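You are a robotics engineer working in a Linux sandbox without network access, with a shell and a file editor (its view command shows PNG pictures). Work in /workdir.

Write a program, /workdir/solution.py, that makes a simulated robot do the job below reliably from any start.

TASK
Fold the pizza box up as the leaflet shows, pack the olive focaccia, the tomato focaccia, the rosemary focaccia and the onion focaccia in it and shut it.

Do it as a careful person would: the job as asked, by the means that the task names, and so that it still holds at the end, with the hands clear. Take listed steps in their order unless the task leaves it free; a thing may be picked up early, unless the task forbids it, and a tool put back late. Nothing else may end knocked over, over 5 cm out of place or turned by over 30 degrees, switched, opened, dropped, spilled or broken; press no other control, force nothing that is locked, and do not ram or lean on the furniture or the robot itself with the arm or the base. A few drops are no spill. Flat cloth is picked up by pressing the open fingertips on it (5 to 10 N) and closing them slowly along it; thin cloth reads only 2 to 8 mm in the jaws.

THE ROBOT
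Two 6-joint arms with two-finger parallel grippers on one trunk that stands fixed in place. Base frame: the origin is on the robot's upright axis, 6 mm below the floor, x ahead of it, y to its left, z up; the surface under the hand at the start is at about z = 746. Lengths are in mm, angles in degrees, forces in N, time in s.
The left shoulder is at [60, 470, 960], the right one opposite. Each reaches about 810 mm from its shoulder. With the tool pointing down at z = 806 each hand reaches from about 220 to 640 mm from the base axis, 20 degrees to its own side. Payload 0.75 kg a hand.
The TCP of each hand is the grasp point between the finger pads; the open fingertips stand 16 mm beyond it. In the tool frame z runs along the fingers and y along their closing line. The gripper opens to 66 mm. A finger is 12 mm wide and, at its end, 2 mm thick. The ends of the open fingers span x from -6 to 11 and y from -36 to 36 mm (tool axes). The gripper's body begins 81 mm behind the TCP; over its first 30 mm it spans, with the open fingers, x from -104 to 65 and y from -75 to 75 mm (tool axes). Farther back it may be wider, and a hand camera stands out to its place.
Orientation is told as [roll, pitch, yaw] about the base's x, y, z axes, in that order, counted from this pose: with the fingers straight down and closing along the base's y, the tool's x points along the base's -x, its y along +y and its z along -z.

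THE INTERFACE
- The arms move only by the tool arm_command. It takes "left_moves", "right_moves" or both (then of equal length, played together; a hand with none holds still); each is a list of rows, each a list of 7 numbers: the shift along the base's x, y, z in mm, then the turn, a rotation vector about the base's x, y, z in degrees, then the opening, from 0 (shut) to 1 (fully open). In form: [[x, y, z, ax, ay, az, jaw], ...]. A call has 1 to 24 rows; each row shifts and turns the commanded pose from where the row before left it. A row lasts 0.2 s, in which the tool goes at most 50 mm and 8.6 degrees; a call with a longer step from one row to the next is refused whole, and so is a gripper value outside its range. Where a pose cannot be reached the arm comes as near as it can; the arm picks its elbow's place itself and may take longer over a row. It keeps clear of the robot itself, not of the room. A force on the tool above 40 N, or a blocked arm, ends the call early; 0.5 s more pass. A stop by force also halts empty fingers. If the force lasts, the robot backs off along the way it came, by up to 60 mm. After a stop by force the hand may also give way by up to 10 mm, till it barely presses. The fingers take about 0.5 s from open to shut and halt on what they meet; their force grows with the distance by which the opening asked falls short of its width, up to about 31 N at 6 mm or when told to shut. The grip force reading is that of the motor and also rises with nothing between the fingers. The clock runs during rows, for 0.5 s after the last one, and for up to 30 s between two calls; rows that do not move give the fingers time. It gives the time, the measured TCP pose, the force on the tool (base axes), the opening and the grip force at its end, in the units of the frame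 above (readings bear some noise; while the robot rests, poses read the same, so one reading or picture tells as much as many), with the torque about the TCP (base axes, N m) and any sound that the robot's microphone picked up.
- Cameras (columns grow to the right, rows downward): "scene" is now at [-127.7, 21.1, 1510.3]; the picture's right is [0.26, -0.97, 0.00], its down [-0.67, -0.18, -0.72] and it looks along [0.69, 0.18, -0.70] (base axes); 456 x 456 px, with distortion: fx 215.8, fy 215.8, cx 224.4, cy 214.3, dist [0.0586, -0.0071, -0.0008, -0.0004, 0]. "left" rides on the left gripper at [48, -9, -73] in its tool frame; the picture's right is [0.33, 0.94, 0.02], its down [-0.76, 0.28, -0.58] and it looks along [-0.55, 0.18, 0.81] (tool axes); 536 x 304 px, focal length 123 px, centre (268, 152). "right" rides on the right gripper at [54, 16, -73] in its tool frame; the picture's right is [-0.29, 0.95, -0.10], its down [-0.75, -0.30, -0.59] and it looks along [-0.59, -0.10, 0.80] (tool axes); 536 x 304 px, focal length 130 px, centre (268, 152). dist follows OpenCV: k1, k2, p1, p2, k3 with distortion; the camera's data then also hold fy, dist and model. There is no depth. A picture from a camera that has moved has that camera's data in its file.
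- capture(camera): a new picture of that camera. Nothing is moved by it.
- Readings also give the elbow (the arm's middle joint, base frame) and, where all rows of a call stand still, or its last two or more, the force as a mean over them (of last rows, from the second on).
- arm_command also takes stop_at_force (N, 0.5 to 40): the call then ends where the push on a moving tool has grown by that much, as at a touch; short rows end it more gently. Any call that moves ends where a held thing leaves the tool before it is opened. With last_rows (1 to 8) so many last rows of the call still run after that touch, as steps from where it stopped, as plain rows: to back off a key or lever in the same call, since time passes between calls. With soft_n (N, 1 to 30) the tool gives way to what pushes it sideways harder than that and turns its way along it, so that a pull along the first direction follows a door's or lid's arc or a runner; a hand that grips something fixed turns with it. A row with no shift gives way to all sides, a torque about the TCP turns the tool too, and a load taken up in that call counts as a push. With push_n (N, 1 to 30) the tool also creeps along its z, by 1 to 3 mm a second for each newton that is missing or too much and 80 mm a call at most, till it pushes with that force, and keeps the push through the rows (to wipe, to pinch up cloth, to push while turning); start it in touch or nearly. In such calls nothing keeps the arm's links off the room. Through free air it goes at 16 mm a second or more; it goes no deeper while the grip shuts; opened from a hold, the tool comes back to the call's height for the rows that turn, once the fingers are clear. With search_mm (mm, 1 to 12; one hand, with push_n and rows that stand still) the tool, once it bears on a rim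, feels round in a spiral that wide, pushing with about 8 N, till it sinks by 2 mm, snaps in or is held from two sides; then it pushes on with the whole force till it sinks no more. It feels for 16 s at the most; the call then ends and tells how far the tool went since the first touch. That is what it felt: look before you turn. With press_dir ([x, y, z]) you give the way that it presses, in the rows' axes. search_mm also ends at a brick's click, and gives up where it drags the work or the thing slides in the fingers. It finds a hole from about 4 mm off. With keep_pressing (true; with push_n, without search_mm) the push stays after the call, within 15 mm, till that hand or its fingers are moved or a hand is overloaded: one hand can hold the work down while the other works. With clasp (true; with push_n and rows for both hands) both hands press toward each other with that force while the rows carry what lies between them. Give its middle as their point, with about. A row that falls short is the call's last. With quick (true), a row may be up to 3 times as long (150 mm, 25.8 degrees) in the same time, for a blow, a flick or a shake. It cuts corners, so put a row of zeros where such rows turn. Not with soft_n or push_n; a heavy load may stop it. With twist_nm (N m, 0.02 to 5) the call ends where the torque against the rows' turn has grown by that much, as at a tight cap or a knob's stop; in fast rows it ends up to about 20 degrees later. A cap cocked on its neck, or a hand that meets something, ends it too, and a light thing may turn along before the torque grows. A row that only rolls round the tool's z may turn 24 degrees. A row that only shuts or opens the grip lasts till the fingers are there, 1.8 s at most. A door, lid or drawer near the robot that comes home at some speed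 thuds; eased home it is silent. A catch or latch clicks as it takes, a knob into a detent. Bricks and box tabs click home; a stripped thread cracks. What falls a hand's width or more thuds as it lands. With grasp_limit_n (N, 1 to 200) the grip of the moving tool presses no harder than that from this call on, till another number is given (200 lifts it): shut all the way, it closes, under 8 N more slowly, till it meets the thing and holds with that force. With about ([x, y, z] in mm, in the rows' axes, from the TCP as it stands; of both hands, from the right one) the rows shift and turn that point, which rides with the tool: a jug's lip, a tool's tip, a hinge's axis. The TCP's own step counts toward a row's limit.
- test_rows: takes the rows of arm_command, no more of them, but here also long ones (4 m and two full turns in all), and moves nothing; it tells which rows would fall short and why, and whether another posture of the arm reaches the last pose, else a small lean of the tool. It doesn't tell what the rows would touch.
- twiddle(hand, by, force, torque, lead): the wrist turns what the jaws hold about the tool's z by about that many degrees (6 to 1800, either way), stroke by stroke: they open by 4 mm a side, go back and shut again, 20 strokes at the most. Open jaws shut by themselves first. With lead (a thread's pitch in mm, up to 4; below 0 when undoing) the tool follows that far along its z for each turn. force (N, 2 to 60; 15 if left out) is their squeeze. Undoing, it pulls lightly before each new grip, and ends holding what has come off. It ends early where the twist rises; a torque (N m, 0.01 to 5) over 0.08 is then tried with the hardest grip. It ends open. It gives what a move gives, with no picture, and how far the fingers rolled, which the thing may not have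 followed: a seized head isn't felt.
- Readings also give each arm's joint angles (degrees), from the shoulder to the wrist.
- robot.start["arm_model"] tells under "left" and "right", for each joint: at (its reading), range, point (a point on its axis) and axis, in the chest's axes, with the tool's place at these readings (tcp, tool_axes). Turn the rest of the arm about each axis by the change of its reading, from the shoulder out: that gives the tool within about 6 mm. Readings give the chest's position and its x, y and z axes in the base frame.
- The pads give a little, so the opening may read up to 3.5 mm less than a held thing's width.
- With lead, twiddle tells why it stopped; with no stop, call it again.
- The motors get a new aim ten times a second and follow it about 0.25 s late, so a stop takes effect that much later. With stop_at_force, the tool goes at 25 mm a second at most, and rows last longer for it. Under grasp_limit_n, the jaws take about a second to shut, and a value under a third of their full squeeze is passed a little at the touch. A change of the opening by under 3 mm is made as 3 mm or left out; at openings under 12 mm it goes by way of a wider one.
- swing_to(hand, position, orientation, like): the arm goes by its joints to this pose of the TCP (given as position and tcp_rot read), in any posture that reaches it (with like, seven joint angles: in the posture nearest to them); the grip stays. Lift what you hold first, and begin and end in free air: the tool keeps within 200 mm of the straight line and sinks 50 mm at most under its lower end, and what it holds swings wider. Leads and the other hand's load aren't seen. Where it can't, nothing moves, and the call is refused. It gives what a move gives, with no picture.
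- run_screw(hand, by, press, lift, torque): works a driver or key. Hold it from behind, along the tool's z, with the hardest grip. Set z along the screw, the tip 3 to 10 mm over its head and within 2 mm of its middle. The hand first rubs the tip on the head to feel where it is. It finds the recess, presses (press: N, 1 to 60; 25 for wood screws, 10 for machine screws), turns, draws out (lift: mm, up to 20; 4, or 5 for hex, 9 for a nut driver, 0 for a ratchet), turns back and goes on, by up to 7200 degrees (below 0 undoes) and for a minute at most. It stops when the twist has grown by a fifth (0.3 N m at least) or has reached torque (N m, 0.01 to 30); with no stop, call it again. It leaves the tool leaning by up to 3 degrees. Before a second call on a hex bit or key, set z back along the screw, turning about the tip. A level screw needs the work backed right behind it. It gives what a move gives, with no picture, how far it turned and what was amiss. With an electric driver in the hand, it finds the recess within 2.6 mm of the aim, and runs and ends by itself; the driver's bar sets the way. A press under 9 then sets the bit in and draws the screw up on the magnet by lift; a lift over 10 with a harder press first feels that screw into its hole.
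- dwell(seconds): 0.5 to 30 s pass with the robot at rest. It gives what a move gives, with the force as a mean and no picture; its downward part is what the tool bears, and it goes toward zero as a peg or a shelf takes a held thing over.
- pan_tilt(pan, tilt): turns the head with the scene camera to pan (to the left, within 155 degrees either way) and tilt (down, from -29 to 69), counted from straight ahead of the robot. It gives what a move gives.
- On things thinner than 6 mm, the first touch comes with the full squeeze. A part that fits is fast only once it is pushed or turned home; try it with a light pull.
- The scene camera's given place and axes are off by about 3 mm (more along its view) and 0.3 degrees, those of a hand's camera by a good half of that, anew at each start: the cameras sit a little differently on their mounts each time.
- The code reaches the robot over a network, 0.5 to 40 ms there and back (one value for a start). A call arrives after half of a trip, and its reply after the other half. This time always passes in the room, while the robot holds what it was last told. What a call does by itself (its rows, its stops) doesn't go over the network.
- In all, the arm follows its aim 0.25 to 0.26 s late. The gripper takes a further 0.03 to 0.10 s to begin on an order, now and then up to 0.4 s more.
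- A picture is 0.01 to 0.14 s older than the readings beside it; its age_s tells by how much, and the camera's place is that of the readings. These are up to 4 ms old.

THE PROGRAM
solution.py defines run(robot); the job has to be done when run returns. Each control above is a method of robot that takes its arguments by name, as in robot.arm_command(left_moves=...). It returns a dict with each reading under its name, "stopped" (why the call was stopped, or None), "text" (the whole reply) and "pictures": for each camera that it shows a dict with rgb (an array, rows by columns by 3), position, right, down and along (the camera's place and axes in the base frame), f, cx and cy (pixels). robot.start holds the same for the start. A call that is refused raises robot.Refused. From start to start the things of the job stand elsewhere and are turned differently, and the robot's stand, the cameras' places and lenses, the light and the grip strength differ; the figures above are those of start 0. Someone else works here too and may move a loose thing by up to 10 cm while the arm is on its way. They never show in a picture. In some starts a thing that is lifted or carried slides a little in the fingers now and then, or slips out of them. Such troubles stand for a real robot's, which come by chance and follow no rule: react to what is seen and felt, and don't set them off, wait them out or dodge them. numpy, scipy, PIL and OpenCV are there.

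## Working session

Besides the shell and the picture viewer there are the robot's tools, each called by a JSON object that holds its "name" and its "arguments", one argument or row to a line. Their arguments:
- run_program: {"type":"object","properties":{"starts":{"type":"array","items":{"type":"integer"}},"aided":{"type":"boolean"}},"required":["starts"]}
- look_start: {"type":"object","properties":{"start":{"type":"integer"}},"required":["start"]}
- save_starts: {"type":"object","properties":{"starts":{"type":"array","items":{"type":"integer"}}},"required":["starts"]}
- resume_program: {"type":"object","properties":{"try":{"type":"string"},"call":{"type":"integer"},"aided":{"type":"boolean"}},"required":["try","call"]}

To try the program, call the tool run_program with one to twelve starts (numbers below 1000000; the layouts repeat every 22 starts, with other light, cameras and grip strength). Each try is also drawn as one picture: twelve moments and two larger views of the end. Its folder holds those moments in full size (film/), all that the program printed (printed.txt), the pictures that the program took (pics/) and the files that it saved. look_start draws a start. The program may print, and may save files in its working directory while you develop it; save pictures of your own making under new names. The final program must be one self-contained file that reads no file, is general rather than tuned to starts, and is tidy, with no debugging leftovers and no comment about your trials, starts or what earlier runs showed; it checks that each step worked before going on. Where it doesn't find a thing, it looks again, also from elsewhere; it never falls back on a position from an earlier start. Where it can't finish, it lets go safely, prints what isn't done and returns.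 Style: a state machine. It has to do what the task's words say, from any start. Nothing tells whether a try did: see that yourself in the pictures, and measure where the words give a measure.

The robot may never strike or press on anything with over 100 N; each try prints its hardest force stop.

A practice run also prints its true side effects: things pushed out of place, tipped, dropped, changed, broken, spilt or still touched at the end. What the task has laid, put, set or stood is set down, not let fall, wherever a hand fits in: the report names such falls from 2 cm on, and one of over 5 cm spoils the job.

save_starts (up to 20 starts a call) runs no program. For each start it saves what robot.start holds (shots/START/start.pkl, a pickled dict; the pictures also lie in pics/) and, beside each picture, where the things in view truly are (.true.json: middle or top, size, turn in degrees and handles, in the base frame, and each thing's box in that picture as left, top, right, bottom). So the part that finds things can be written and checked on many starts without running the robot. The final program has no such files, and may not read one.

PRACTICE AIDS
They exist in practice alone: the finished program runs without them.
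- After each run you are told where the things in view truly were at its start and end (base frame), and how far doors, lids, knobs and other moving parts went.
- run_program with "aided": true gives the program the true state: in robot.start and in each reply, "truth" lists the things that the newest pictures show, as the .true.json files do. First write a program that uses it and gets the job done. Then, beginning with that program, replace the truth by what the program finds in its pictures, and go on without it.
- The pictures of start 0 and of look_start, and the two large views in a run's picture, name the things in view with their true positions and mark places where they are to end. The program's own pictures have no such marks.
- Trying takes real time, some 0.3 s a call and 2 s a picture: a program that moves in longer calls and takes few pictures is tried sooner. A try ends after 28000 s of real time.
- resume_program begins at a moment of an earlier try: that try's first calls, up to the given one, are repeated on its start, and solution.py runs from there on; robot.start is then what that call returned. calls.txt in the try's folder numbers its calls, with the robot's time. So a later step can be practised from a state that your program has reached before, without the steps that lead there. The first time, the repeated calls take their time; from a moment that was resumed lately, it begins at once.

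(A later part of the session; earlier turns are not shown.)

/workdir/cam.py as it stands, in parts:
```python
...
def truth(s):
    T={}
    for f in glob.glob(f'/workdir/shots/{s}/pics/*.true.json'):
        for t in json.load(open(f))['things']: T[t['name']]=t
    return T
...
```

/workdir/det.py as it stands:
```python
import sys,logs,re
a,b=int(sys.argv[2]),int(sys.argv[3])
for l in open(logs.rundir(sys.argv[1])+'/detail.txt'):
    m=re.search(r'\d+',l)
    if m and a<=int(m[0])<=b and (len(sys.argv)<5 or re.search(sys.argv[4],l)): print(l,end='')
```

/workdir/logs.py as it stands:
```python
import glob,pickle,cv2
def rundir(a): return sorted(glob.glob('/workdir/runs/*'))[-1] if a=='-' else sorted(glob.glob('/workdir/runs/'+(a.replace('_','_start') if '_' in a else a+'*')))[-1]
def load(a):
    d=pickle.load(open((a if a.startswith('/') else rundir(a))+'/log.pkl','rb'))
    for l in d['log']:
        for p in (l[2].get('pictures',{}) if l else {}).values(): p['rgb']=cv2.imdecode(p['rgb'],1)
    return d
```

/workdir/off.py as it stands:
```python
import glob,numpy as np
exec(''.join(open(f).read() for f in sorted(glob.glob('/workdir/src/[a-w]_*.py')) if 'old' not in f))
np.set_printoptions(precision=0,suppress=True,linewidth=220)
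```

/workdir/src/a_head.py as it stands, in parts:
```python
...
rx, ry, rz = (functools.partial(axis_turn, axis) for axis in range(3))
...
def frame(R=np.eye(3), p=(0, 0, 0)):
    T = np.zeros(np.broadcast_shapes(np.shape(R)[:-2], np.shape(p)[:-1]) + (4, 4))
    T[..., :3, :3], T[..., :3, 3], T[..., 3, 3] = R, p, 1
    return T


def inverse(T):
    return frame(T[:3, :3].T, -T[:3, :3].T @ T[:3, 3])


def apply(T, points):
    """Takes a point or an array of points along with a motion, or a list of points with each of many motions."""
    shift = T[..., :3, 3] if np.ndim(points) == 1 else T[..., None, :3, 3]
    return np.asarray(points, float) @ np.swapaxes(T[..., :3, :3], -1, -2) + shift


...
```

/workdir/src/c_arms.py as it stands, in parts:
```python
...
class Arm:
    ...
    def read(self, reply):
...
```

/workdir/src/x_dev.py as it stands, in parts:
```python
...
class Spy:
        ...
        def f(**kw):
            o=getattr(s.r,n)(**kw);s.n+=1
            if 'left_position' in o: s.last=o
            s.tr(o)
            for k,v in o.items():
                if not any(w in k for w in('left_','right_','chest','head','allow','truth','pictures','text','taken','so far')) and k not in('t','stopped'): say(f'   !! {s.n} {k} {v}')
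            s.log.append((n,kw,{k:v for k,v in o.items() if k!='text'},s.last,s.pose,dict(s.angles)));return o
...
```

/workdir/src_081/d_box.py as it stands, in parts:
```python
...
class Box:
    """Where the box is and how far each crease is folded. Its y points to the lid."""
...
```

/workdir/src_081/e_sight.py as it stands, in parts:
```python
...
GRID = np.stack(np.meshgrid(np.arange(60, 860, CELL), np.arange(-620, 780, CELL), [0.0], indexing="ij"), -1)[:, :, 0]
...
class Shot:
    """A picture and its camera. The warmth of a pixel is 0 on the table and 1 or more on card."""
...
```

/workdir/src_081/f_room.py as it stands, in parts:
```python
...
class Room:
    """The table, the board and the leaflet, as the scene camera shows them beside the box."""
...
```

{"name": "run_program", "arguments": {
  "starts": [22,23,29,37,25,27],
  "aided": true
}}

```text
start 22: the program ran to its end; ended at 1646 s after 890 calls; force stops 1, the hardest at 46 N; side effects: none; picture: runs/082_start22/film.png
truly, at the start (base frame, mm): pizza box middle [386.0, 265.0, 748.0], turned -14.0 degrees; olive focaccia middle [342.0, -114.0, 770.0], turned -11.0 degrees; pizza box inside top [387.0, 267.0, 749.0], turned -14.0 degrees; tomato focaccia middle [394.0, -64.0, 770.0], turned 48.0 degrees; rosemary focaccia middle [465.0, -84.0, 770.0], turned -84.0 degrees; onion focaccia middle [404.0, -181.0, 770.0], turned -129.0 degrees; pizza box front wall middle [361.0, 163.0, 748.0], turned to -0.0 degrees (shut 90.0, open 0.0); pizza box wall top middle [354.0, 136.0, 748.0], turned to -0.0 degrees (shut 90.0, open 0.0); pizza box inner wall middle [348.0, 110.0, 748.0], turned to -0.0 degrees (shut 90.0, open 0.0); pizza box left front ear middle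 [239.0, 191.0, 748.0], turned to -0.0 degrees (shut 90.0, open 0.0); serving board middle [404.0, -99.0, 753.0], turned 144.0 degrees; pizza box left side middle [264.0, 295.0, 748.0], turned to 0.0 degrees (shut 90.0, open 0.0); pizza box right front ear middle [483.0, 131.0, 748.0], turned to -0.0 degrees (shut 90.0, open 0.0); pizza box right side middle [508.0, 235.0, 748.0], turned to 0.0 degrees (shut 90.0, open 0.0); pizza box back wall middle [412.0, 368.0, 748.0], turned to -0.0 degrees (shut 90.0, open 0.0); pizza box left back ear middle [290.0, 397.0, 748.0], turned to 0.0 degrees (shut 90.0, open 0.0)
truly, at the end (base frame, mm): pizza box middle [323.0, 117.0, 748.0], turned -52.0 degrees; olive focaccia middle [344.0, -117.0, 770.0], turned -13.0 degrees; pizza box inside top [325.0, 118.0, 749.0], turned -52.0 degrees; tomato focaccia middle [313.0, 97.0, 770.0], turned 47.0 degrees; rosemary focaccia middle [278.0, 106.0, 759.0], turned -134.0 degrees; onion focaccia middle [404.0, -186.0, 770.0], turned -131.0 degrees; pizza box wall top middle [261.0, 69.0, 796.0], turned to 83.6 degrees (shut 90.0, open 0.0); pizza box inner wall middle [264.0, 71.0, 773.0], turned to 95.5 degrees (shut 90.0, open 0.0); pizza box front wall middle [259.0, 67.0, 772.0], turned to 89.4 degrees (shut 90.0, open 0.0); pizza box right side middle [386.0, 37.0, 772.0], turned to 88.9 degrees (shut 90.0, open 0.0); pizza box left side middle [261.0, 198.0, 772.0], turned to 88.8 degrees (shut 90.0, open 0.0); pizza box lid flap middle [530.0, 278.0, 853.0], turned to 69.0 degrees (shut 90.0, open 0.0); pizza box right back ear middle [430.0, 105.0, 772.0], turned to 93.0 degrees (shut 90.0, open 0.0); pizza box left back ear middle [337.0, 223.0, 772.0], turned to 96.2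 degrees (shut 90.0, open 0.0); pizza box right lid wing middle [531.0, 159.0, 819.0], turned to 96.9 degrees (shut 90.0, open 0.0); pizza box back wall middle [405.0, 181.0, 759.0], turned to 26.0 degrees (shut 90.0, open 0.0)
truly, parts that move: pizza box front wall turns from 90 (shut) to 0 (open) degrees: -0 at the start, -0 to 93 on the way, 89.4 at the end; pizza box wall top turns from 90 (shut) to 0 (open) degrees: -0 at the start, -0 to 111.9 on the way, 83.6 at the end; pizza box inner wall turns from 90 (shut) to 0 (open) degrees: -0 at the start, -0 to 108.1 on the way, 95.5 at the end; pizza box left front ear turns from 90 (shut) to 0 (open) degrees: -0 at the start, -11.1 to 161.3 on the way, 89.9 at the end; pizza box left side turns from 90 (shut) to 0 (open) degrees: 0 at the start, 0 to 143.8 on the way, 88.8 at the end; pizza box right front ear turns from 90 (shut) to 0 (open) degrees: -0 at the start, -19.9 to 151.1 on the way, 89.6 at the end; pizza box right side turns from 90 (shut) to 0 (open) degrees: 0 at the start, 0 to 143.4 on the way, 88.9 at the end; pizza box back wall turns from 90 (shut) to 0 (open) degrees: -0 at the start, -29 to 90.7 on the way, 26 at the end
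#49 CAL off[6 -3 0] L[1 -0 0 -0 -3 0] R[1 0 -0 -4 0 0] 0.49
#171 TROUBLE stopped in row 5 (left hand): the force on the tool passed its limit at 46 N (the readings [345 123]y-55 ns=54
#467 TROUBLE the right hand fell short of its goal [326 167]y11 ffe=102 front=91 nfe=108 ns=82 top=69
#614 TROUBLE the right hand fell short of its goal [371 167]y-4 tilt1 back=-4
#727 TROUBLE a path of the right hand is out of reach [366 135]y-4
#849 TROUBLE a focaccia is no longer where it was [302 83]y-55
#887 TROUBLE the fingers did not close on a focaccia [324 117]y-52
Stopped because the fingers did not close on a focaccia. Not done: packing the focaccias, shutting the lid.
['#726 DID 12 fold_flap [366 135]y-4 back=31 flap=69']

start 23: the program ran to its end; ended at 1259 s after 683 calls; force stops 0; side effects: none; picture: runs/082_start23/film.png
truly, at the start (base frame, mm): pizza box middle [328.0, 178.0, 740.0], turned -3.0 degrees; olive focaccia middle [541.0, -68.0, 762.0], turned 117.0 degrees; pizza box inside top [329.0, 180.0, 742.0], turned -3.0 degrees; tomato focaccia middle [457.0, -201.0, 762.0], turned 95.0 degrees; rosemary focaccia middle [576.0, -172.0, 762.0], turned 74.0 degrees; onion focaccia middle [447.0, -108.0, 762.0], turned -21.0 degrees; pizza box front wall middle [323.0, 73.0, 740.0], turned to -0.0 degrees (shut 90.0, open 0.0); pizza box wall top middle [321.0, 45.0, 740.0], turned to -0.0 degrees (shut 90.0, open 0.0); pizza box inner wall middle [320.0, 19.0, 740.0], turned to -0.0 degrees (shut 90.0, open 0.0); serving board middle [504.0, -144.0, 745.0], turned -65.0 degrees; pizza box right side middle [454.0, 171.0, 740.0], turned to 0.0 degrees (shut 90.0, open 0.0); pizza box right front ear middle [448.0, 64.0, 740.0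], turned to -0.0 degrees (shut 90.0, open 0.0); pizza box left side middle [203.0, 185.0, 740.0], turned to 0.0 degrees (shut 90.0, open 0.0); pizza box back wall middle [334.0, 284.0, 740.0], turned to -0.0 degrees (shut 90.0, open 0.0); pizza box right back ear middle [460.0, 276.0, 740.0], turned to 0.0 degrees (shut 90.0, open 0.0); pizza box left back ear middle [209.0, 290.0, 740.0], turned to 0.0 degrees (shut 90.0, open 0.0)
truly, at the end (base frame, mm): pizza box inside top [387.0, 75.0, 742.0], turned -3.0 degrees; pizza box wall top middle [383.0, -5.0, 788.0], turned to 90.1 degrees (shut 90.0, open 0.0); pizza box lid flap middle [383.0, 3.0, 770.0], turned to 87.6 degrees (shut 90.0, open 0.0); pizza box front wall middle [383.0, -8.0, 764.0], turned to 89.4 degrees (shut 90.0, open 0.0); pizza box inner wall middle [383.0, -1.0, 765.0], turned to 89.1 degrees (shut 90.0, open 0.0); pizza box lid middle [387.0, 81.0, 789.0], turned to 91.9 degrees (shut 90.0, open 0.0); pizza box right side middle [488.0, 69.0, 764.0], turned to 89.5 degrees (shut 90.0, open 0.0); pizza box back wall middle [391.0, 156.0, 764.0], turned to 87.4 degrees (shut 90.0, open 0.0); serving board middle [505.0, -143.0, 745.0], turned -65.0 degrees; pizza box left lid wing middle [293.0, 82.0, 771.0], turned to 100.0 degrees (shut 90.0, open 0.0); pizza box left side middle [285.0, 79.0, 764.0], turned to 89.5 degrees (shut 90.0, open 0.0); leaflet middle [655.0, 289.0, 871.0], turned -85.0 degrees
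truly, parts that move: pizza box front wall turns from 90 (shut) to 0 (open) degrees: -0 at the start, -0 to 91.1 on the way, 89.4 at the end; pizza box wall top turns from 90 (shut) to 0 (open) degrees: -0 at the start, -0 to 119.2 on the way, 90.1 at the end; pizza box inner wall turns from 90 (shut) to 0 (open) degrees: -0 at the start, -0 to 109.2 on the way, 89.1 at the end; pizza box right side turns from 90 (shut) to 0 (open) degrees: 0 at the start, 0 to 144.7 on the way, 89.5 at the end; pizza box right front ear turns from 90 (shut) to 0 (open) degrees: -0 at the start, -23.6 to 150.2 on the way, 89.6 at the end; pizza box left side turns from 90 (shut) to 0 (open) degrees: 0 at the start, 0 to 135.8 on the way, 89.5 at the end; pizza box back wall turns from 90 (shut) to 0 (open) degrees: -0 at the start, -1.6 to 90.7 on the way, 87.4 at the end; pizza box right back ear turns from 90 (shut) to 0 (open) degrees: 0 at the start, -23.6 to 165.7 on the way, 90.5 at the end
#47 CAL off[-1 1 -0] L[0 0 0 -2 -0 -2] R[1 -0 0 -1 -1 -0] 0.48
#130 TROUBLE the finger slipped off the near side [412 157]y10
The box is folded, holds the four focaccias and is shut.
['#683 DID 14 shut_lid [387 74]y-3 back=87 fbe=90 flap=88 lid=92']

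start 29: the program ran to its end; ended at 376 s after 192 calls; force stops 2, the hardest at 40 N; side effects: none; picture: runs/082_start29/film.png
truly, at the start (base frame, mm): pizza box middle [338.0, 206.0, 749.0], turned 5.0 degrees; olive focaccia middle [453.0, -164.0, 770.0], turned 16.0 degrees; pizza box inside top [338.0, 207.0, 751.0], turned 5.0 degrees; tomato focaccia middle [343.0, -134.0, 770.0], turned -170.0 degrees; rosemary focaccia middle [369.0, -199.0, 770.0], turned 128.0 degrees; onion focaccia middle [427.0, -94.0, 770.0], turned 176.0 degrees; pizza box front wall middle [347.0, 100.0, 749.0], turned to -0.0 degrees (shut 90.0, open 0.0); pizza box right side middle [464.0, 216.0, 749.0], turned to 0.0 degrees (shut 90.0, open 0.0); pizza box wall top middle [349.0, 73.0, 749.0], turned to -0.0 degrees (shut 90.0, open 0.0); pizza box right front ear middle [472.0, 109.0, 749.0], turned to -0.0 degrees (shut 90.0, open 0.0); serving board middle [403.0, -130.0, 753.0], turned 109.0 degrees; pizza box inner wall middle [351.0, 46.0, 749.0], turned to -0.0 degrees (shut 90.0, open 0.0); pizza box back wall middle [330.0, 311.0, 749.0], turned to -0.0 degrees (shut 90.0, open 0.0); pizza box right back ear middle [455.0, 321.0, 749.0], turned to 0.0 degrees (shut 90.0, open 0.0); pizza box left side middle [213.0, 196.0, 749.0], turned to 0.0 degrees (shut 90.0, open 0.0); pizza box left front ear middle [222.0, 89.0, 749.0], turned to -0.0 degrees (shut 90.0, open 0.0)
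truly, at the end (base frame, mm): pizza box middle [356.0, 149.0, 749.0], turned -42.0 degrees; olive focaccia middle [453.0, -164.0, 770.0], turned 16.0 degrees; pizza box inside top [357.0, 151.0, 751.0], turned -42.0 degrees; tomato focaccia middle [343.0, -134.0, 770.0], turned -170.0 degrees; rosemary focaccia middle [369.0, -199.0, 770.0], turned 128.0 degrees; onion focaccia middle [427.0, -94.0, 770.0], turned 176.0 degrees; pizza box right front ear middle [364.0, -1.0, 773.0], turned to -0.7 degrees (shut 90.0, open 0.0); pizza box right side middle [435.0, 79.0, 773.0], turned to 80.8 degrees (shut 90.0, open 0.0); pizza box front wall middle [286.0, 70.0, 749.0], turned to 0.2 degrees (shut 90.0, open 0.0); pizza box left side middle [262.0, 233.0, 749.0], turned to 0.0 degrees (shut 90.0, open 0.0); pizza box wall top middle [267.0, 50.0, 749.0], turned to -0.0 degrees (shut 90.0, open 0.0); pizza box inner wall middle [250.0, 30.0, 749.0], turned to -0.0 degrees (shut 90.0, open 0.0); pizza box left back ear middle [332.0, 311.0, 749.0], turned to 0.0 degrees (shut 90.0, open 0.0); pizza box right back ear middle [505.0, 158.0, 773.0], turned to -0.8 degrees (shut 90.0, open 0.0); pizza box back wall middle [426.0, 228.0, 749.0], turned to -0.0 degrees (shut 90.0, open 0.0); serving board middle [403.0, -130.0, 753.0], turned 109.0 degrees
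truly, parts that move: pizza box front wall turns from 90 (shut) to 0 (open) degrees: -0 at the start, -0 to 0.2 on the way, 0.2 at the end; pizza box right side turns from 90 (shut) to 0 (open) degrees: 0 at the start, 0 to 139.7 on the way, 80.8 at the end; pizza box wall top turns from 90 (shut) to 0 (open) degrees: -0 at the start, -0 to -0 on the way, -0 at the end; pizza box right front ear turns from 90 (shut) to 0 (open) degrees: -0 at the start, -10.8 to -0 on the way, -0.7 at the end; pizza box inner wall turns from 90 (shut) to 0 (open) degrees: -0 at the start, -0 to -0 on the way, -0 at the end; pizza box back wall turns from 90 (shut) to 0 (open) degrees: -0 at the start, -0.3 to -0 on the way, -0 at the end; pizza box right back ear turns from 90 (shut) to 0 (open) degrees: 0 at the start, -10.7 to 0 on the way, -0.8 at the end; pizza box left side turns from 90 (shut) to 0 (open) degrees: 0 at the start, 0 to 1.2 on the way, 0 at the end
#45 CAL off[2 -1 2] L[-1 -0 -0 2 -0 -0] R[-1 -0 0 1 0 -5] 0.49
#127 TROUBLE stopped in row 3 (left hand): the force on the tool passed its limit at 40 N (the readings [359 157]y-42
#158 TROUBLE the finger slipped off the near side [358 154]y-42
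#187 TROUBLE stopped in row 5 (left hand): the force on the tool passed its limit at 40 N (the readings [358 153]y-42
Stopped because stopped in row 5 (left hand): the force on the tool passed its limit at 40 N (the readings are from after the stop); the commanded pose is now the measured one. Not done: raising the near side, folding in the far front ear, folding in the near front ear, creasing the front wall, bending up the inner wall, rolling the front wall over, folding in the far back ear, folding in the near back ear, raising the back wall, folding in the far wing, folding in the near wing, folding in the flap, packing the focaccias, shutting the lid.
['#91 DID 0 fold_side [336 209]y6 fbe=-1 ffe=-1 fs=81']

start 37: the program ran to its end; ended at 556 s after 286 calls; force stops 0; side effects: none; picture: runs/082_start37/film.png
truly, at the start (base frame, mm): pizza box middle [296.0, 197.0, 745.0], turned -7.0 degrees; olive focaccia middle [396.0, -267.0, 766.0], turned 127.0 degrees; pizza box inside top [296.0, 198.0, 746.0], turned -7.0 degrees; tomato focaccia middle [295.0, -203.0, 766.0], turned -88.0 degrees; rosemary focaccia middle [412.0, -183.0, 766.0], turned 86.0 degrees; onion focaccia middle [305.0, -288.0, 766.0], turned -2.0 degrees; serving board middle [349.0, -233.0, 749.0], turned 92.0 degrees; pizza box front wall middle [283.0, 91.0, 745.0], turned to -0.0 degrees (shut 90.0, open 0.0); pizza box wall top middle [280.0, 64.0, 745.0], turned to -0.0 degrees (shut 90.0, open 0.0); pizza box inner wall middle [276.0, 38.0, 745.0], turned to -0.0 degrees (shut 90.0, open 0.0); pizza box right front ear middle [407.0, 75.0, 745.0], turned to -0.0 degrees (shut 90.0, open 0.0); pizza box right side middle [420.0, 181.0, 745.0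], turned to 0.0 degrees (shut 90.0, open 0.0); pizza box left side middle [171.0, 212.0, 745.0], turned to 0.0 degrees (shut 90.0, open 0.0); pizza box back wall middle [308.0, 302.0, 745.0], turned to -0.0 degrees (shut 90.0, open 0.0); pizza box right back ear middle [433.0, 286.0, 745.0], turned to 0.0 degrees (shut 90.0, open 0.0); pizza box left back ear middle [184.0, 316.0, 745.0], turned to 0.0 degrees (shut 90.0, open 0.0)
truly, at the end (base frame, mm): pizza box middle [401.0, 181.0, 745.0], turned -8.0 degrees; olive focaccia middle [396.0, -267.0, 766.0], turned 127.0 degrees; pizza box inside top [401.0, 183.0, 746.0], turned -8.0 degrees; tomato focaccia middle [295.0, -203.0, 766.0], turned -88.0 degrees; rosemary focaccia middle [412.0, -183.0, 766.0], turned 86.0 degrees; onion focaccia middle [305.0, -288.0, 766.0], turned -2.0 degrees; pizza box front wall middle [386.0, 77.0, 745.0], turned to 0.0 degrees (shut 90.0, open 0.0); pizza box wall top middle [382.0, 49.0, 745.0], turned to 0.2 degrees (shut 90.0, open 0.0); pizza box inner wall middle [378.0, 23.0, 745.0], turned to -0.0 degrees (shut 90.0, open 0.0); pizza box right front ear middle [491.0, 60.0, 768.0], turned to -0.8 degrees (shut 90.0, open 0.0); pizza box left front ear middle [261.0, 92.0, 745.0], turned to 0.1 degrees (shut 90.0, open 0.0); pizza box left side middle [276.0, 199.0, 745.0], turned to 0.0 degrees (shut 90.0, open 0.0); pizza box right side middle [505.0, 167.0, 769.0], turned to 80.6 degrees (shut 90.0, open 0.0); pizza box left back ear middle [291.0, 303.0, 745.0], turned to 0.2 degrees (shut 90.0, open 0.0); pizza box back wall middle [415.0, 286.0, 745.0], turned to -0.0 degrees (shut 90.0, open 0.0); pizza box right back ear middle [520.0, 271.0, 768.0], turned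 to -0.8 degrees (shut 90.0, open 0.0)
truly, parts that move: pizza box front wall turns from 90 (shut) to 0 (open) degrees: -0 at the start, -0 to 0.1 on the way, 0 at the end; pizza box wall top turns from 90 (shut) to 0 (open) degrees: -0 at the start, -0 to 0.2 on the way, 0.2 at the end; pizza box inner wall turns from 90 (shut) to 0 (open) degrees: -0 at the start, -0 to -0 on the way, -0 at the end; pizza box right front ear turns from 90 (shut) to 0 (open) degrees: -0 at the start, -10.1 to -0 on the way, -0.8 at the end; pizza box right side turns from 90 (shut) to 0 (open) degrees: 0 at the start, 0 to 139.4 on the way, 80.6 at the end; pizza box left side turns from 90 (shut) to 0 (open) degrees: 0 at the start, 0 to 7 on the way, 0 at the end; pizza box back wall turns from 90 (shut) to 0 (open) degrees: -0 at the start, -0.3 to -0 on the way, -0 at the end; pizza box right back ear turns from 90 (shut) to 0 (open) degrees: 0 at the start, -10.1 to 0 on the way, -0.8 at the end
#48 CAL off[-3 -1 2] L[0 -1 1 -1 0 2] R[1 -0 0 -1 1 -2] 0.48
#157 TROUBLE the finger slipped off the near side [402 182]y-6
#218 TROUBLE the finger slipped off the near side [403 184]y-7
#281 TROUBLE the finger slipped off the near side [402 185]y-8
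Stopped because the finger slipped off the near side. Not done: raising the near side, folding in the far front ear, folding in the near front ear, creasing the front wall, bending up the inner wall, rolling the front wall over, folding in the far back ear, folding in the near back ear, raising the back wall, folding in the far wing, folding in the near wing, folding in the flap, packing the focaccias, shutting the lid.
['#119 DID 0 fold_side [327 175]y1 fbe=-1 ffe=-1 fs=81']

start 25: the program ran to its end; ended at 315 s after 152 calls; force stops 0; side effects: none; picture: runs/082_start25/film.png
truly, at the start (base frame, mm): pizza box middle [389.0, 183.0, 736.0], turned 8.0 degrees; olive focaccia middle [522.0, -178.0, 756.0], turned 122.0 degrees; pizza box inside top [389.0, 185.0, 738.0], turned 8.0 degrees; tomato focaccia middle [595.0, -137.0, 756.0], turned 152.0 degrees; rosemary focaccia middle [455.0, -140.0, 756.0], turned -134.0 degrees; onion focaccia middle [523.0, -84.0, 756.0], turned 88.0 degrees; pizza box front wall middle [404.0, 79.0, 736.0], turned to -0.0 degrees (shut 90.0, open 0.0); pizza box left side middle [264.0, 165.0, 736.0], turned to 0.0 degrees (shut 90.0, open 0.0); pizza box left front ear middle [280.0, 59.0, 736.0], turned to -0.0 degrees (shut 90.0, open 0.0); pizza box wall top middle [408.0, 52.0, 736.0], turned to -0.0 degrees (shut 90.0, open 0.0); serving board middle [517.0, -133.0, 741.0], turned -134.0 degrees; pizza box inner wall middle [412.0, 25.0, 736.0], turned to -0.0 degrees (shut 90.0, open 0.0); pizza box back wall middle [374.0, 288.0, 736.0], turned to -0.0 degrees (shut 90.0, open 0.0); pizza box left back ear middle [250.0, 270.0, 736.0], turned to 0.0 degrees (shut 90.0, open 0.0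); pizza box right side middle [513.0, 201.0, 736.0], turned to 0.0 degrees (shut 90.0, open 0.0); pizza box right front ear middle [528.0, 95.0, 736.0], turned to -0.0 degrees (shut 90.0, open 0.0)
truly, at the end (base frame, mm): pizza box middle [389.0, 191.0, 736.0], turned 7.0 degrees; olive focaccia middle [522.0, -178.0, 756.0], turned 122.0 degrees; pizza box inside top [389.0, 193.0, 738.0], turned 7.0 degrees; tomato focaccia middle [595.0, -137.0, 756.0], turned 152.0 degrees; rosemary focaccia middle [455.0, -140.0, 756.0], turned -134.0 degrees; onion focaccia middle [523.0, -84.0, 756.0], turned 88.0 degrees; pizza box front wall middle [402.0, 86.0, 736.0], turned to 0.0 degrees (shut 90.0, open 0.0); pizza box wall top middle [405.0, 59.0, 736.0], turned to -0.0 degrees (shut 90.0, open 0.0); pizza box inner wall middle [408.0, 32.0, 736.0], turned to -0.0 degrees (shut 90.0, open 0.0); pizza box left front ear middle [277.0, 69.0, 736.0], turned to 0.0 degrees (shut 90.0, open 0.0); pizza box right front ear middle [506.0, 97.0, 760.0], turned to -0.7 degrees (shut 90.0, open 0.0); pizza box left side middle [264.0, 176.0, 736.0], turned to 0.0 degrees (shut 90.0, open 0.0); pizza box right side middle [493.0, 204.0, 760.0], turned to 81.5 degrees (shut 90.0, open 0.0); pizza box left back ear middle [251.0, 280.0, 736.0], turned to 0.2 degrees (shut 90.0, open 0.0); pizza box back wall middle [376.0, 296.0, 736.0], turned to -0.0 degrees (shut 90.0, open 0.0); pizza box right back ear middle [481.0, 308.0, 760.0], turned to -0.8 degrees (shut 90.0, open 0.0)
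truly, parts that move: pizza box front wall turns from 90 (shut) to 0 (open) degrees: -0 at the start, -0 to -0 on the way, 0 at the end; pizza box left side turns from 90 (shut) to 0 (open) degrees: 0 at the start, 0 to 0 on the way, 0 at the end; pizza box left front ear turns from 90 (shut) to 0 (open) degrees: -0 at the start, -0 to -0 on the way, 0 at the end; pizza box wall top turns from 90 (shut) to 0 (open) degrees: -0 at the start, -0 to -0 on the way, -0 at the end; pizza box inner wall turns from 90 (shut) to 0 (open) degrees: -0 at the start, -0 to -0 on the way, -0 at the end; pizza box back wall turns from 90 (shut) to 0 (open) degrees: -0 at the start, -0 to 0.2 on the way, -0 at the end; pizza box left back ear turns from 90 (shut) to 0 (open) degrees: 0 at the start, 0 to 0.2 on the way, 0.2 at the end; pizza box right side turns from 90 (shut) to 0 (open) degrees: 0 at the start, 0 to 140.5 on the way, 81.5 at the end
#47 CAL off[-3 2 2] L[1 -0 -0 -2 1 -2] R[1 -0 1 -3 -2 -4] 0.50
#102 TROUBLE a path of the left hand is out of reach [386 189]y8
#119 TROUBLE a path of the left hand is out of reach [387 190]y8
#147 TROUBLE the finger slipped off the near side [391 192]y7
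Stopped because the finger slipped off the near side. Not done: raising the near side, folding in the far front ear, folding in the near front ear, creasing the front wall, bending up the inner wall, rolling the front wall over, folding in the far back ear, folding in the near back ear, raising the back wall, folding in the far wing, folding in the near wing, folding in the flap, packing the focaccias, shutting the lid.
['#95 DID 0 fold_side [387 186]y10 fbe=-1 ffe=-1 fs=82']

start 27: the program ran to its end; ended at 327 s after 166 calls; force stops 0; side effects: none; picture: runs/082_start27/film.png
truly, at the start (base frame, mm): pizza box middle [437.0, 228.0, 746.0], turned 15.0 degrees; olive focaccia middle [385.0, -192.0, 766.0], turned -72.0 degrees; pizza box inside top [437.0, 229.0, 747.0], turned 15.0 degrees; tomato focaccia middle [499.0, -148.0, 766.0], turned 164.0 degrees; rosemary focaccia middle [416.0, -117.0, 766.0], turned 152.0 degrees; onion focaccia middle [472.0, -242.0, 766.0], turned 10.0 degrees; pizza box left front ear middle [344.0, 91.0, 746.0], turned to -0.0 degrees (shut 90.0, open 0.0); pizza box left side middle [316.0, 195.0, 746.0], turned to 0.0 degrees (shut 90.0, open 0.0); pizza box front wall middle [465.0, 126.0, 746.0], turned to -0.0 degrees (shut 90.0, open 0.0); pizza box wall top middle [472.0, 99.0, 746.0], turned to -0.0 degrees (shut 90.0, open 0.0); pizza box inner wall middle [479.0, 73.0, 746.0], turned to -0.0 degrees (shut 90.0, open 0.0); pizza box left back ear middle [288.0, 296.0, 746.0], turned to 0.0 degrees (shut 90.0, open 0.0); pizza box back wall middle [409.0, 330.0, 746.0], turned to -0.0 degrees (shut 90.0, open 0.0); serving board middle [444.0, -172.0, 750.0], turned -125.0 degrees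; pizza box right front ear middle [587.0, 157.0, 746.0], turned to -0.0 degrees (shut 90.0, open 0.0); pizza box right side middle [558.0, 261.0, 746.0], turned to 0.0 degrees (shut 90.0, open 0.0)
truly, at the end (base frame, mm): pizza box middle [322.0, 118.0, 746.0], turned 5.0 degrees; olive focaccia middle [388.0, -205.0, 766.0], turned -71.0 degrees; pizza box inside top [322.0, 120.0, 747.0], turned 5.0 degrees; tomato focaccia middle [500.0, -158.0, 766.0], turned 166.0 degrees; rosemary focaccia middle [417.0, -128.0, 766.0], turned 154.0 degrees; onion focaccia middle [476.0, -252.0, 766.0], turned 12.0 degrees; pizza box front wall middle [331.0, 13.0, 746.0], turned to 0.1 degrees (shut 90.0, open 0.0); pizza box wall top middle [334.0, -14.0, 746.0], turned to 0.0 degrees (shut 90.0, open 0.0); pizza box inner wall middle [336.0, -41.0, 746.0], turned to 0.0 degrees (shut 90.0, open 0.0); pizza box right front ear middle [440.0, 21.0, 769.0], turned to -8.3 degrees (shut 90.0, open 0.0); pizza box left back ear middle [188.0, 212.0, 746.0], turned to 0.0 degrees (shut 90.0, open 0.0); pizza box left side middle [197.0, 108.0, 746.0], turned to 0.0 degrees (shut 90.0, open 0.0); pizza box left front ear middle [207.0, 0.0, 746.0], turned to 0.1 degrees (shut 90.0, open 0.0); pizza box right side middle [426.0, 127.0, 770.0], turned to 82.9 degrees (shut 90.0, open 0.0); pizza box back wall middle [313.0, 224.0, 746.0], turned to -0.0 degrees (shut 90.0, open 0.0); pizza box left lid wing middle [189.0, 317.0, 746.0], turned to 0.1 degrees (shut 90.0, open 0.0)
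truly, parts that move: pizza box left front ear turns from 90 (shut) to 0 (open) degrees: -0 at the start, -0 to 0.1 on the way, 0.1 at the end; pizza box left side turns from 90 (shut) to 0 (open) degrees: 0 at the start, 0 to 0 on the way, 0 at the end; pizza box front wall turns from 90 (shut) to 0 (open) degrees: -0 at the start, -0 to 0.1 on the way, 0.1 at the end; pizza box wall top turns from 90 (shut) to 0 (open) degrees: -0 at the start, -0 to -0 on the way, 0 at the end; pizza box inner wall turns from 90 (shut) to 0 (open) degrees: -0 at the start, -0 to -0 on the way, 0 at the end; pizza box left back ear turns from 90 (shut) to 0 (open) degrees: 0 at the start, 0 to 0 on the way, 0 at the end; pizza box back wall turns from 90 (shut) to 0 (open) degrees: -0 at the start, -0.2 to -0 on the way, -0 at the end; pizza box right front ear turns from 90 (shut) to 0 (open) degrees: -0 at the start, -22.4 to -0 on the way, -8.3 at the end
#45 CAL off[-0 2 0] L[-0 -0 0 -1 0 -3] R[0 0 -0 0 -1 -2] 0.48
#126 TROUBLE a path of the left hand is out of reach [335 168]y1
#141 TROUBLE a path of the left hand is out of reach [335 167]y1
#162 TROUBLE the left hand fell short of its goal [334 171]y1
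Stopped because the left hand fell short of its goal. Not done: raising the near side, folding in the far front ear, folding in the near front ear, creasing the front wall, bending up the inner wall, rolling the front wall over, folding in the far back ear, folding in the near back ear, raising the back wall, folding in the far wing, folding in the near wing, folding in the flap, packing the focaccias, shutting the lid.
['#117 DID 0 fold_side [334 168]y1 fbe=-8 ffe=-8 fs=84']
```

```bash
cd /workdir && ls runs | tail -7 && python3 det.py 082_37 120 160 | cut -c1-170; python3 det.py 082_29 92 160 | cut -c1-170
```

```text
081_start4
082_start22
082_start23
082_start25
082_start27
082_start29
082_start37
#127 side grip l[104 35 25] off[0 -1 1] F[-2 1 0] w2 cost=83.5 [326 175]y1 fs=83
#136 PUT [400 182]-6 [402 182]y-6 fs=81
#145 landed r[-1 -58 2] off[-1 2 3] F[-2 -5 2] w0 dz=0.0 [402 182]y-6
#147 held r[0 -58 0] off[1 1 -0] F[1 1 26] w0 [402 183]y-6
#152 landed l[-125 4 2] off[2 -1 7] F[-8 6 27] w66 dz=-0.6 [402 182]y-6
#153 edge l[-115 4 5] off[0 -1 4] F[-8 2 1] w66 crease=[-100 5 -2] [402 182]y-6 ns=1
#155 pry 8 -0,1 l[-114 5 9] off[0 -0 -1] F[-19 0 -3] w66 [402 182]y-6 ns=6
#156 pry 20 -26,20 l[-81 12 30] off[30 7 10] F[-0 1 -2] w66 [403 182]y-6 ns=0
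#157 reached 8 r[-0 -58 1] off[0 0 0] F[0 1 23] w0 [402 182]y-6
#157 TROUBLE the finger slipped off the near side [402 182]y-6
#99 side grip l[104 1 24] off[-0 0 0] F[-2 1 1] w2 cost=9.1 [336 209]y6 fs=83
#107 PUT [360 154]-42 [359 156]y-41 fs=81
#116 landed r[42 -29 2] off[-3 1 4] F[2 -5 3] w0 dz=0.5 [359 156]y-42
#118 held r[42 -28 1] off[-0 1 0] F[-1 -0 27] w0 [359 157]y-42
#124 landed l[-127 6 2] off[-0 1 7] F[-9 -1 36] w66 dz=-1.3 [359 157]y-41
!! 125 stopped in row 3 (left hand) the force on the tool passed its limit at 40 N (the readings are from after the stop); the commanded pose is now the measured one
#127 TROUBLE stopped in row 3 (left hand): the force on the tool passed its limit at 40 N (the readings [359 157]y-42
#145 landed r[44 -26 3] off[-1 4 4] F[0 -3 1] w0 dz=1.1 [358 155]y-42
#147 held r[45 -25 1] off[0 1 -0] F[-2 2 26] w0 [358 155]y-42
#154 landed l[-128 5 2] off[-1 0 6] F[-10 -1 37] w66 dz=-1.5 [358 154]y-42
#155 edge l[-128 6 0] off[-13 1 -1] F[-21 -0 28] w66 crease=[-112 6 -3] [358 154]y-42
#157 pry 8 -19,12 l[-107 5 19] off[20 -0 10] F[1 -1 -1] w66 [358 154]y-42
#158 reached 0 r[45 -26 1] off[0 0 -0] F[-1 -2 28] w0 [358 154]y-42
#158 TROUBLE the finger slipped off the near side [358 154]y-42
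```

```bash
cd /workdir && for r in 082_37 082_23 082_25 082_22 081_0 081_1 081_2 081_4 082_27 082_29; do echo $r; python3 det.py $r 0 290 'landed l.*w66|edge|pry (8|20)' | sed 's/w66//; s/crease=/c/; s/landed/ld/' | tr '\n' ' ' | sed 's/#[0-9]* ld/\n/g; s/#[0-9]* //g' | sed 's/\[[0-9][0-9][0-9] [-0-9]*\]y/y/g'| cut -c1-330; echo; done
```

```text
082_37
edge l[119 6 3] off[4 1 1] F[8 -3 1]  c[103 6 -1] y-2 pry 8 -1,0 l[118 6 10] off[-1 0 -1] F[17 -2 -3]  y-2 fs=8 pry 20 -1,2 l[114 8 22] off[-2 2 1] F[17 0 -0]  y-1 fs=22 
 l[-125 4 2] off[2 -1 7] F[-8 6 27]  dz=-0.6 y-6 edge l[-115 4 5] off[0 -1 4] F[-8 2 1]  c[-100 5 -2] y-6 ns=1 pry 8 -0,1 l[-114 5 9] off[0 -0 -1] F[-19 0 -3]  y-6 ns=6 pry 20 -26,20 l[-81 12 30] off[30 7 10] F[-0 1 -2]  y-6 ns=0 
 l[-127 5 2] off[0 -0 7] F[-8 7 32]  dz=-0.7 y-7 edge l[-115 4 4] off[-0 -1 3] F[-8 2 1]  c[-100 4 -2] y-7 pry 8 -0,1 l[-114 4 9] off[0 0 -1] F[-16 2 -3]  y-7 ns=6 pry 20 -25,19 l[-82 10 29] off[30 6 10] F[0 1 -2]  y-7 ns=0 
 l[-128 7 2] off[-1 2 7] F[-8 7 29]  dz=-1.0 y-8 edge l[-115 5 4] off[0 0 3] F[-8 2 1]  c[-99 5 -2] y-8 pry 8 -0,1 l[-114 5 10] off[0 0 -0] F[-18 -0 -4]  y-8 ns=7 pry 20 -25,21 l[-81 10 31] off[31 5 12] F[-0 1 -1]  y-8 ns=-0 

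082_23
edge l[118 4 2] off[3 -1 1] F[10 -4 -2]  c[103 4 -2] y-3 pry 8 -0,1 l[118 4 10] off[-0 0 -0] F[18 -2 -3]  y-3 fs=9 pry 20 -0,1 l[115 5 20] off[-0 0 0] F[18 -0 -0]  y-3 fs=21 
 l[-128 7 3] off[-1 2 8] F[-4 10 23]  dz=0.1 y10 edge l[-107 4 7] off[9 -1 5] F[-1 1 -2]  c[-91 4 -1] y10 pry 8 -19,7 l[-87 8 14] off[19 4 3] F[-11 4 -0]  y10 
 l[-127 5 4] off[1 -0 4] F[-1 3 11]  dz=0.6 y10 edge l[-119 3 3] off[-4 -2 1] F[-9 6 10]  c[-103 4 -1] y10 pry 8 -7,2 l[-112 5 11] off[6 1 -1] F[-15 3 -3]  y10 ns=8 pry 20 -10,0 l[-106 10 17] off[6 6 -2] F[-16 4 -3]  y8 ns=16 

082_25
edge l[118 5 2] off[3 0 1] F[8 -3 -0]  c[102 5 -2] y8 pry 8 -0,2 l[117 6 11] off[-0 0 0] F[20 -2 -3]  y8 fs=9 pry 20 -0,1 l[114 6 19] off[-0 0 0] F[19 -1 -1]  y8 fs=21 
 l[-127 5 19] off[-0 0 19] F[-0 0 -0]  dz=15.7 y7 edge l[-128 3 18] off[-13 -2 0] F[-0 0 0]  c[-112 3 14] y7 pry 8 -27,9 l[-100 7 32] off[27 4 5] F[0 0 -2]  y7 

082_22
edge l[118 4 3] off[3 -1 2] F[8 -3 -3]  c[102 4 -3] y11 fs=2 pry 8 0,3 l[117 5 11] off[-0 0 1] F[16 -0 -3]  y11 fs=11 pry 20 0,2 l[114 5 20] off[-1 0 2] F[18 1 0]  y11 fs=23 
 l[-127 6 2] off[1 1 7] F[-8 -1 32]  dz=-1.3 y-54 edge l[-126 5 0] off[-11 0 -0] F[-19 -0 25]  c[-111 5 -3] y-54 pry 8 -10,6 l[-116 5 14] off[10 0 4] F[-11 -0 -5]  y-54 ns=13 pry 20 -9,1 l[-115 5 16] off[3 0 2] F[-17 1 -2]  y-54 ns=17 

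081_0
edge l[117 4 1] off[2 -1 1] F[8 -3 -3]  c[102 4 -3] y11 pry 8 0,3 l[117 5 10] off[-0 1 1] F[17 2 -2]  y11 fs=11 pry 20 0,2 l[114 5 20] off[-0 1 2] F[19 -1 -0]  y11 fs=23 
 l[-128 6 1] off[-1 1 6] F[-8 3 27]  dz=-2.1 y-27 edge l[-126 4 1] off[-11 -1 1] F[-17 4 20]  c[-110 4 -3] y-27 pry 8 -10,6 l[-115 3 12] off[11 -1 3] F[-9 1 -4]  y-27 ns=13 pry 20 -10,1 l[-113 3 16] off[3 -1 2] F[-18 1 1]  y-27 ns=18 

081_1
edge l[118 5 2] off[3 0 1] F[8 -2 -0]  c[103 5 -3] y-3 pry 8 0,1 l[118 5 9] off[0 -0 -1] F[18 -2 -3]  y-3 fs=8 pry 20 0,3 l[115 6 21] off[-0 1 2] F[17 -1 1]  y-3 fs=23 
 l[-126 3 3] off[1 -2 3] F[-2 4 9]  dz=0.3 y5 edge l[-123 2 3] off[-8 -3 1] F[-10 4 11]  c[-108 3 -1] y5 pry 8 -12,3 l[-111 7 12] off[12 4 0] F[-10 -2 -5]  y4 ns=10 pry 20 -13,-2 l[-109 8 14] off[3 6 -3] F[-17 3 -4]  y4 ns=13 

081_2
edge l[117 4 1] off[2 -1 1] F[8 -3 -1]  c[102 5 -3] y-1 pry 8 -0,2 l[117 5 10] off[-0 0 1] F[20 -2 -3]  y-1 fs=10 pry 20 0,1 l[114 5 19] off[-0 0 1] F[19 -1 0]  y-1 fs=21 
 l[-129 5 2] off[-1 0 7] F[-8 7 21]  dz=-1.3 y-9 edge l[-118 3 2] off[-3 -2 1] F[-7 2 8]  c[-102 3 -3] y-9 pry 8 -4,0 l[-114 3 8] off[3 0 -2] F[-14 -0 -4]  y-10 ns=8 pry 20 -4,1 l[-111 5 18] off[3 2 -1] F[-16 1 -2]  y-10 ns=20 

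081_4
edge l[118 4 1] off[3 -1 1] F[11 -4 -1]  c[102 5 -4] y-2 pry 8 -0,1 l[117 4 9] off[-0 -0 -0] F[18 -2 -2]  y-2 fs=9 pry 20 0,3 l[114 5 21] off[-1 -0 2] F[19 -1 1]  y-2 fs=24 
 l[-127 6 2] off[0 1 7] F[-5 6 18]  dz=-1.4 y-9 edge l[-123 5 1] off[-8 -0 1] F[-11 5 8]  c[-108 5 -3] y-9 pry 8 -9,2 l[-114 9 9] off[9 4 -0] F[-11 0 -3]  y-10 ns=9 pry 20 -9,-1 l[-112 10 14] off[3 5 -3] F[-17 2 -3]  y-10 ns=14 

082_27

 l[130 3 2] off[3 -2 7] F[-1 2 5]  dz=-1.2 y1 edge l[117 4 2] off[2 -1 1] F[9 -4 -2]  c[102 4 -2] y1 pry 8 -0,2 l[116 4 11] off[-0 -1 1] F[17 0 -2]  y1 fs=10 pry 20 0,2 l[113 4 21] off[-1 -0 2] F[18 1 1]  y1 fs=23 

082_29
edge l[117 4 3] off[2 -1 1] F[5 -2 1]  c[101 4 -1] y5 pry 8 -0,1 l[116 4 11] off[-0 -0 -0] F[17 -0 -2]  y5 fs=9 pry 20 -0,2 l[113 5 21] off[-1 1 1] F[19 1 -0]  y5 fs=22 
 l[-127 6 2] off[-0 1 7] F[-9 -1 36]  dz=-1.3 y-41 
 l[-128 5 2] off[-1 0 6] F[-10 -1 37]  dz=-1.5 y-42 edge l[-128 6 0] off[-13 1 -1] F[-21 -0 28]  c[-112 6 -3] y-42 pry 8 -19,12 l[-107 5 19] off[20 -0 10] F[1 -1 -1]  y-42 
 l[-128 5 1] off[-1 0 6] F[-9 2 37]  dz=-1.6 y-42 
```

```bash
cd /workdir && python3 det.py 082_22 0 900 'PUT|DID|!!|TROU|side grip|PACK|piece|grips' | sed 's/approached as far as the arm can//; s/side grip.*cost/sg/' | cut -c1-150 | uniq -s 8 -w 25; for r in 082_25 082_27; do python3 det.py $r 95 170 'PUT|DID|!!|TROU|side grip' | cut -c1-190; done
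```

```text
#84 PUT [320 224]12 [316 227]y10
#124 DID 0 fold_side [313 227]y12 fbe=-7 ffe=-7 fs=83
#131 sg=17.5 [310 226]y12
#141 PUT [340 126]-54 [333 130]y-54
!! 169 stopped in row 5 (left hand) the force on the tool passed its limit at 46 N (the readings are from after the stop); the commanded pose is now t
#171 TROUBLE stopped in row 5 (left hand): the force on the tool passed its limit at 46 N (the readings [345 123]y-55 ns=54
#191 sg=43.6 [347 118]y-55 fw=1 ns=32
#199 PUT [340 126]-54 [335 131]y-54
#226 DID 1 fold_side [353 120]y-54 nbe=-8 ns=104
#234 sg=1.4 [359 123]y-52 tilt2 back=1 ns=84
#242 PUT [360 168]-42 [359 172]y-42 back=-0 ns=83
#251 sg=1.4 [356 173]y-42 nfe=-11
#260 PUT [360 168]-42 [353 172]y-42
#284 DID 2 fold_front_ear [354 171]y-42 ffe=88 fs=75
#293 sg=4.1 [352 174]y-41 nfe=-10
#301 PUT [370 238]24 [359 241]y25 nfe=-11
#326 DID 3 fold_front_ear [366 237]y26 nfe=92 ns=77
#335 sg=0.7 [365 237]y25 fs=84
#345 PUT [310 238]0 [304 239]y1
#376 DID 4 crease_front [301 248]y-2 tilt4 back=-9 ffe=87 fs=84 front=34 inner=1 lid=2 top=1
#385 sg=1.1 [302 248]y-2 tilt4 flap=1
#393 PUT [330 168]12 [325 173]y11 tilt4
#416 DID 5 hook_inner [316 193]y10 tilt4 back=-10 front=11 inner=1 top=62
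#423 sg=0.8 [314 193]y10 tilt4
#431 PUT [330 168]12 [323 172]y11 tilt4
!! 452 right hand out of reach,  row 1 (row 1: the arm can't take that pose from this posture; short by 5.0 mm and 2.0 degrees)
#467 TROUBLE the right hand fell short of its goal [326 167]y11 ffe=102 front=91 nfe=108 ns=82 top=69
!! 468 right hand out of reach,  row 1 (row 1: the arm can't take that pose from this posture; short by 13.0 mm and 8.0 degrees)
#489 sg=0.8 [315 200]y12 tilt1 back=-4 ffe=88 front=52 inner=2 lid=2 nfe=92 ns=83 top=63
#497 PUT [330 168]12 [324 171]y12 tilt2
!! 519 right hand out of reach,  row 1 (row 1: the arm can't take that pose from this posture; short by 3.0 mm and 1.0 degrees)
!! 533 stopped in row 2 (right hand) the held thing left the tool; the commanded pose is now the measured one
!! 534 stopped (right hand) the held thing left the tool; the commanded pose is now the measured one
!! 544 heard click, click
#553 DID 6 roll_inner [321 175]y12 tilt1 back=-3 ffe=88 fs=89 front=90 inner=98 nfe=90 ns=89 top=81
#564 sg=0.8 [321 176]y12 tilt3 ffe=90
#572 PUT [320 126]6 [316 129]y7 tilt1 back=-4 lid=3
#591 DID 7 fold_back_ear [317 132]y6 back=-2 fbe=94 lid=1
#598 PUT [380 126]-6 [375 128]y-6 tilt1 back=-3
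#611 DID 8 fold_back_ear [375 128]y-6 tilt1 nbe=97
!! 613 right hand out of reach,  row 7 (row 7: joint 2 at its end (1 is at the shoulder); short by 6.0 mm and 1.0 degrees)
#614 TROUBLE the right hand fell short of its goal [371 167]y-4 tilt1 back=-4
#630 sg=2.2 [370 169]y-5 tilt3 lid=2
#638 PUT [370 126]0 [364 133]y-2 tilt1
#657 DID 9 raise_back [364 133]y-2 back=40 lid=0
#682 DID 10 fold_wing [364 135]y-3 back=40 fw=97
!! 702 stopped in row 3 (left hand) the held thing left the tool; the commanded pose is now the measured one
#713 DID 11 fold_wing [366 135]y-4 back=40 nw=101
#726 DID 12 fold_flap [366 135]y-4 back=31 flap=69
#727 TROUBLE a path of the right hand is out of reach [366 135]y-4
#744 sg=29.8 [360 136]y-4 inner=96 nw=106
#753 PUT [320 112]-54 [310 116]y-54 nw=101
#756 grips pitch=25 lean=27 cost=15.4 [311 116]y-54
#758 piece err[3 -2 -1] 0 [310 116]y-54
#758 grips pitch=25 lean=27 cost=15.4 [310 116]y-54
#779 PACKED ol[209 -107 22]-49 to[35 38 12]-1 ro[260 8 22]59 on[300 -100 22]13 [310 116]y-54
#781 grips pitch=25 lean=27 cost=55.5 [310 116]y-54
#784 piece err[-4 0 -1] 3 [310 116]y-54
#784 grips pitch=25 lean=27 cost=55.5 [310 116]y-54
#808 PACKED ol[209 -108 22]-49 to[59 13 12]-1 ro[8 -53 12]11 on[300 -100 22]13 [302 80]y-54
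#812 grips pitch=15 lean=15 cost=5.0 [302 80]y-54
#816 piece err[-66 -30 9] -49 [302 80]y-54
#816 grips pitch=25 lean=15 cost=12.8 [302 80]y-54
#818 piece err[-2 -0 9] -1 [302 80]y-54
#818 grips pitch=25 lean=15 cost=12.8 [302 80]y-54
#842 PACKED ol[209 -108 22]-49 to[41 -42 22]10t34 ro[8 -63 11]10 on[300 -100 22]13 [302 83]y-55
#846 grips pitch=15 lean=15 cost=56.5 [302 83]y-55
#849 TROUBLE a focaccia is no longer where it was [302 83]y-55
#863 sg=2.0 [304 86]y-53 tilt3 back=27
#871 PUT [320 112]-54 [316 118]y-52 back=26
#874 grips pitch=25 lean=27 cost=22.9 [316 118]y-52
#876 piece err[-57 -44 -0] 38 [316 118]y-52
#876 grips pitch=25 lean=27 cost=18.3 [316 118]y-52
#878 piece err[4 -4 -0] -14 [316 118]y-52
#878 grips pitch=25 lean=27 cost=18.3 [316 118]y-52
#887 TROUBLE the fingers did not close on a focaccia [324 117]y-52
#95 DID 0 fold_side [387 186]y10 fbe=-1 ffe=-1 fs=82
#102 side grip l[103 2 23] off[-1 1 -1] F[-0 0 1] w2 cost=143.8 [386 189]y8 fs=84
#102 TROUBLE a path of the left hand is out of reach [386 189]y8
#119 side grip l[105 -1 25] off[1 -2 1] F[-0 0 1] w2 cost=143.9 [387 190]y8
#119 TROUBLE a path of the left hand is out of reach [387 190]y8
!! 141 left hand out of reach, approached as far as the arm can row 1 (row 1: the arm would meet the robot's body; short by 4.0 mm and 0.0 degrees)
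!! 143 left hand out of reach, approached as far as the arm can row 1 (row 1: the arm would meet the robot's body; short by 17.0 mm and 0.0 degrees)
#147 TROUBLE the finger slipped off the near side [391 192]y7
#117 DID 0 fold_side [334 168]y1 fbe=-8 ffe=-8 fs=84
#126 side grip l[105 35 24] off[1 -1 0] F[-2 1 1] w2 cost=86.1 [335 168]y1
#126 TROUBLE a path of the left hand is out of reach [335 168]y1
#141 side grip l[103 38 22] off[-1 2 -2] F[-1 1 1] w2 cost=86.1 [335 167]y1
#141 TROUBLE a path of the left hand is out of reach [335 167]y1
!! 159 left hand out of reach, approached as far as the arm can row 23 (row 23: the arm would meet the robot's body; short by 4.0 mm and 0.0 degrees)
!! 161 left hand out of reach, approached as far as the arm can row 1 (row 1: the arm would meet the robot's body; short by 31.0 mm and 1.0 degrees)
#162 TROUBLE the left hand fell short of its goal [334 171]y1
!! 163 left hand out of reach, approached as far as the arm can row 1 (row 1: the arm would meet the robot's body; short by 17.0 mm and 1.0 degrees)
```

```bash
cd /workdir && cat > t.py <<'E'
from cam import *
exec(open('off.py').read())
import logs
for s in (0,1,15): print(truth(s).get('leaflet'))
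print([s for s in range(22) if 'leaflet' not in truth(s)], sorted({k for s in range(22) for k in truth(s) if 'pizza' not in k}))
for r,s in (('081_0',0),('081_1',1),('081_2',2),('082_25',3),('081_4',4),('082_27',5),('082_29',7),('082_37',15)):
    d=logs.load(r);n=min(d['shots']);p=d['log'][n-1][2]['pictures']['scene'];P=d['log'][n][4]
    sh=Shot('scene',p,None,P[2,3]);R=Room(sh,Box(P),d['shots'][n]['robot']);t=truth(s)['leaflet']
    q=apply(inverse(frame(rz(t['yaw']),t['centre'])),GRID[R.leaflet]);m=q[:,1].min();f=q[q[:,1]<m+20]
    print(s,np.array(t['centre']),round(t['yaw']),round(t['centre'][2]-P[2,3]),round(m),round(f[:,0].min()),round(f[:,0].max()))
E
python3 t.py
```

```text
None
None
None
[0, 1, 2, 3, 4, 5, 6, 7, 8, 9, 10, 11, 12, 13, 14, 15, 16, 17, 18, 19, 20, 21] ['olive focaccia', 'onion focaccia', 'rosemary focaccia', 'serving board', 'tomato focaccia']Traceback (most recent call last):
  File "/workdir/t.py", line 8, in <module>
    sh=Shot('scene',p,None,P[2,3]);R=Room(sh,Box(P),d['shots'][n]['robot']);t=truth(s)['leaflet']
                                                                              ~~~~~~~~^^^^^^^^^^^
KeyError: 'leaflet'
```

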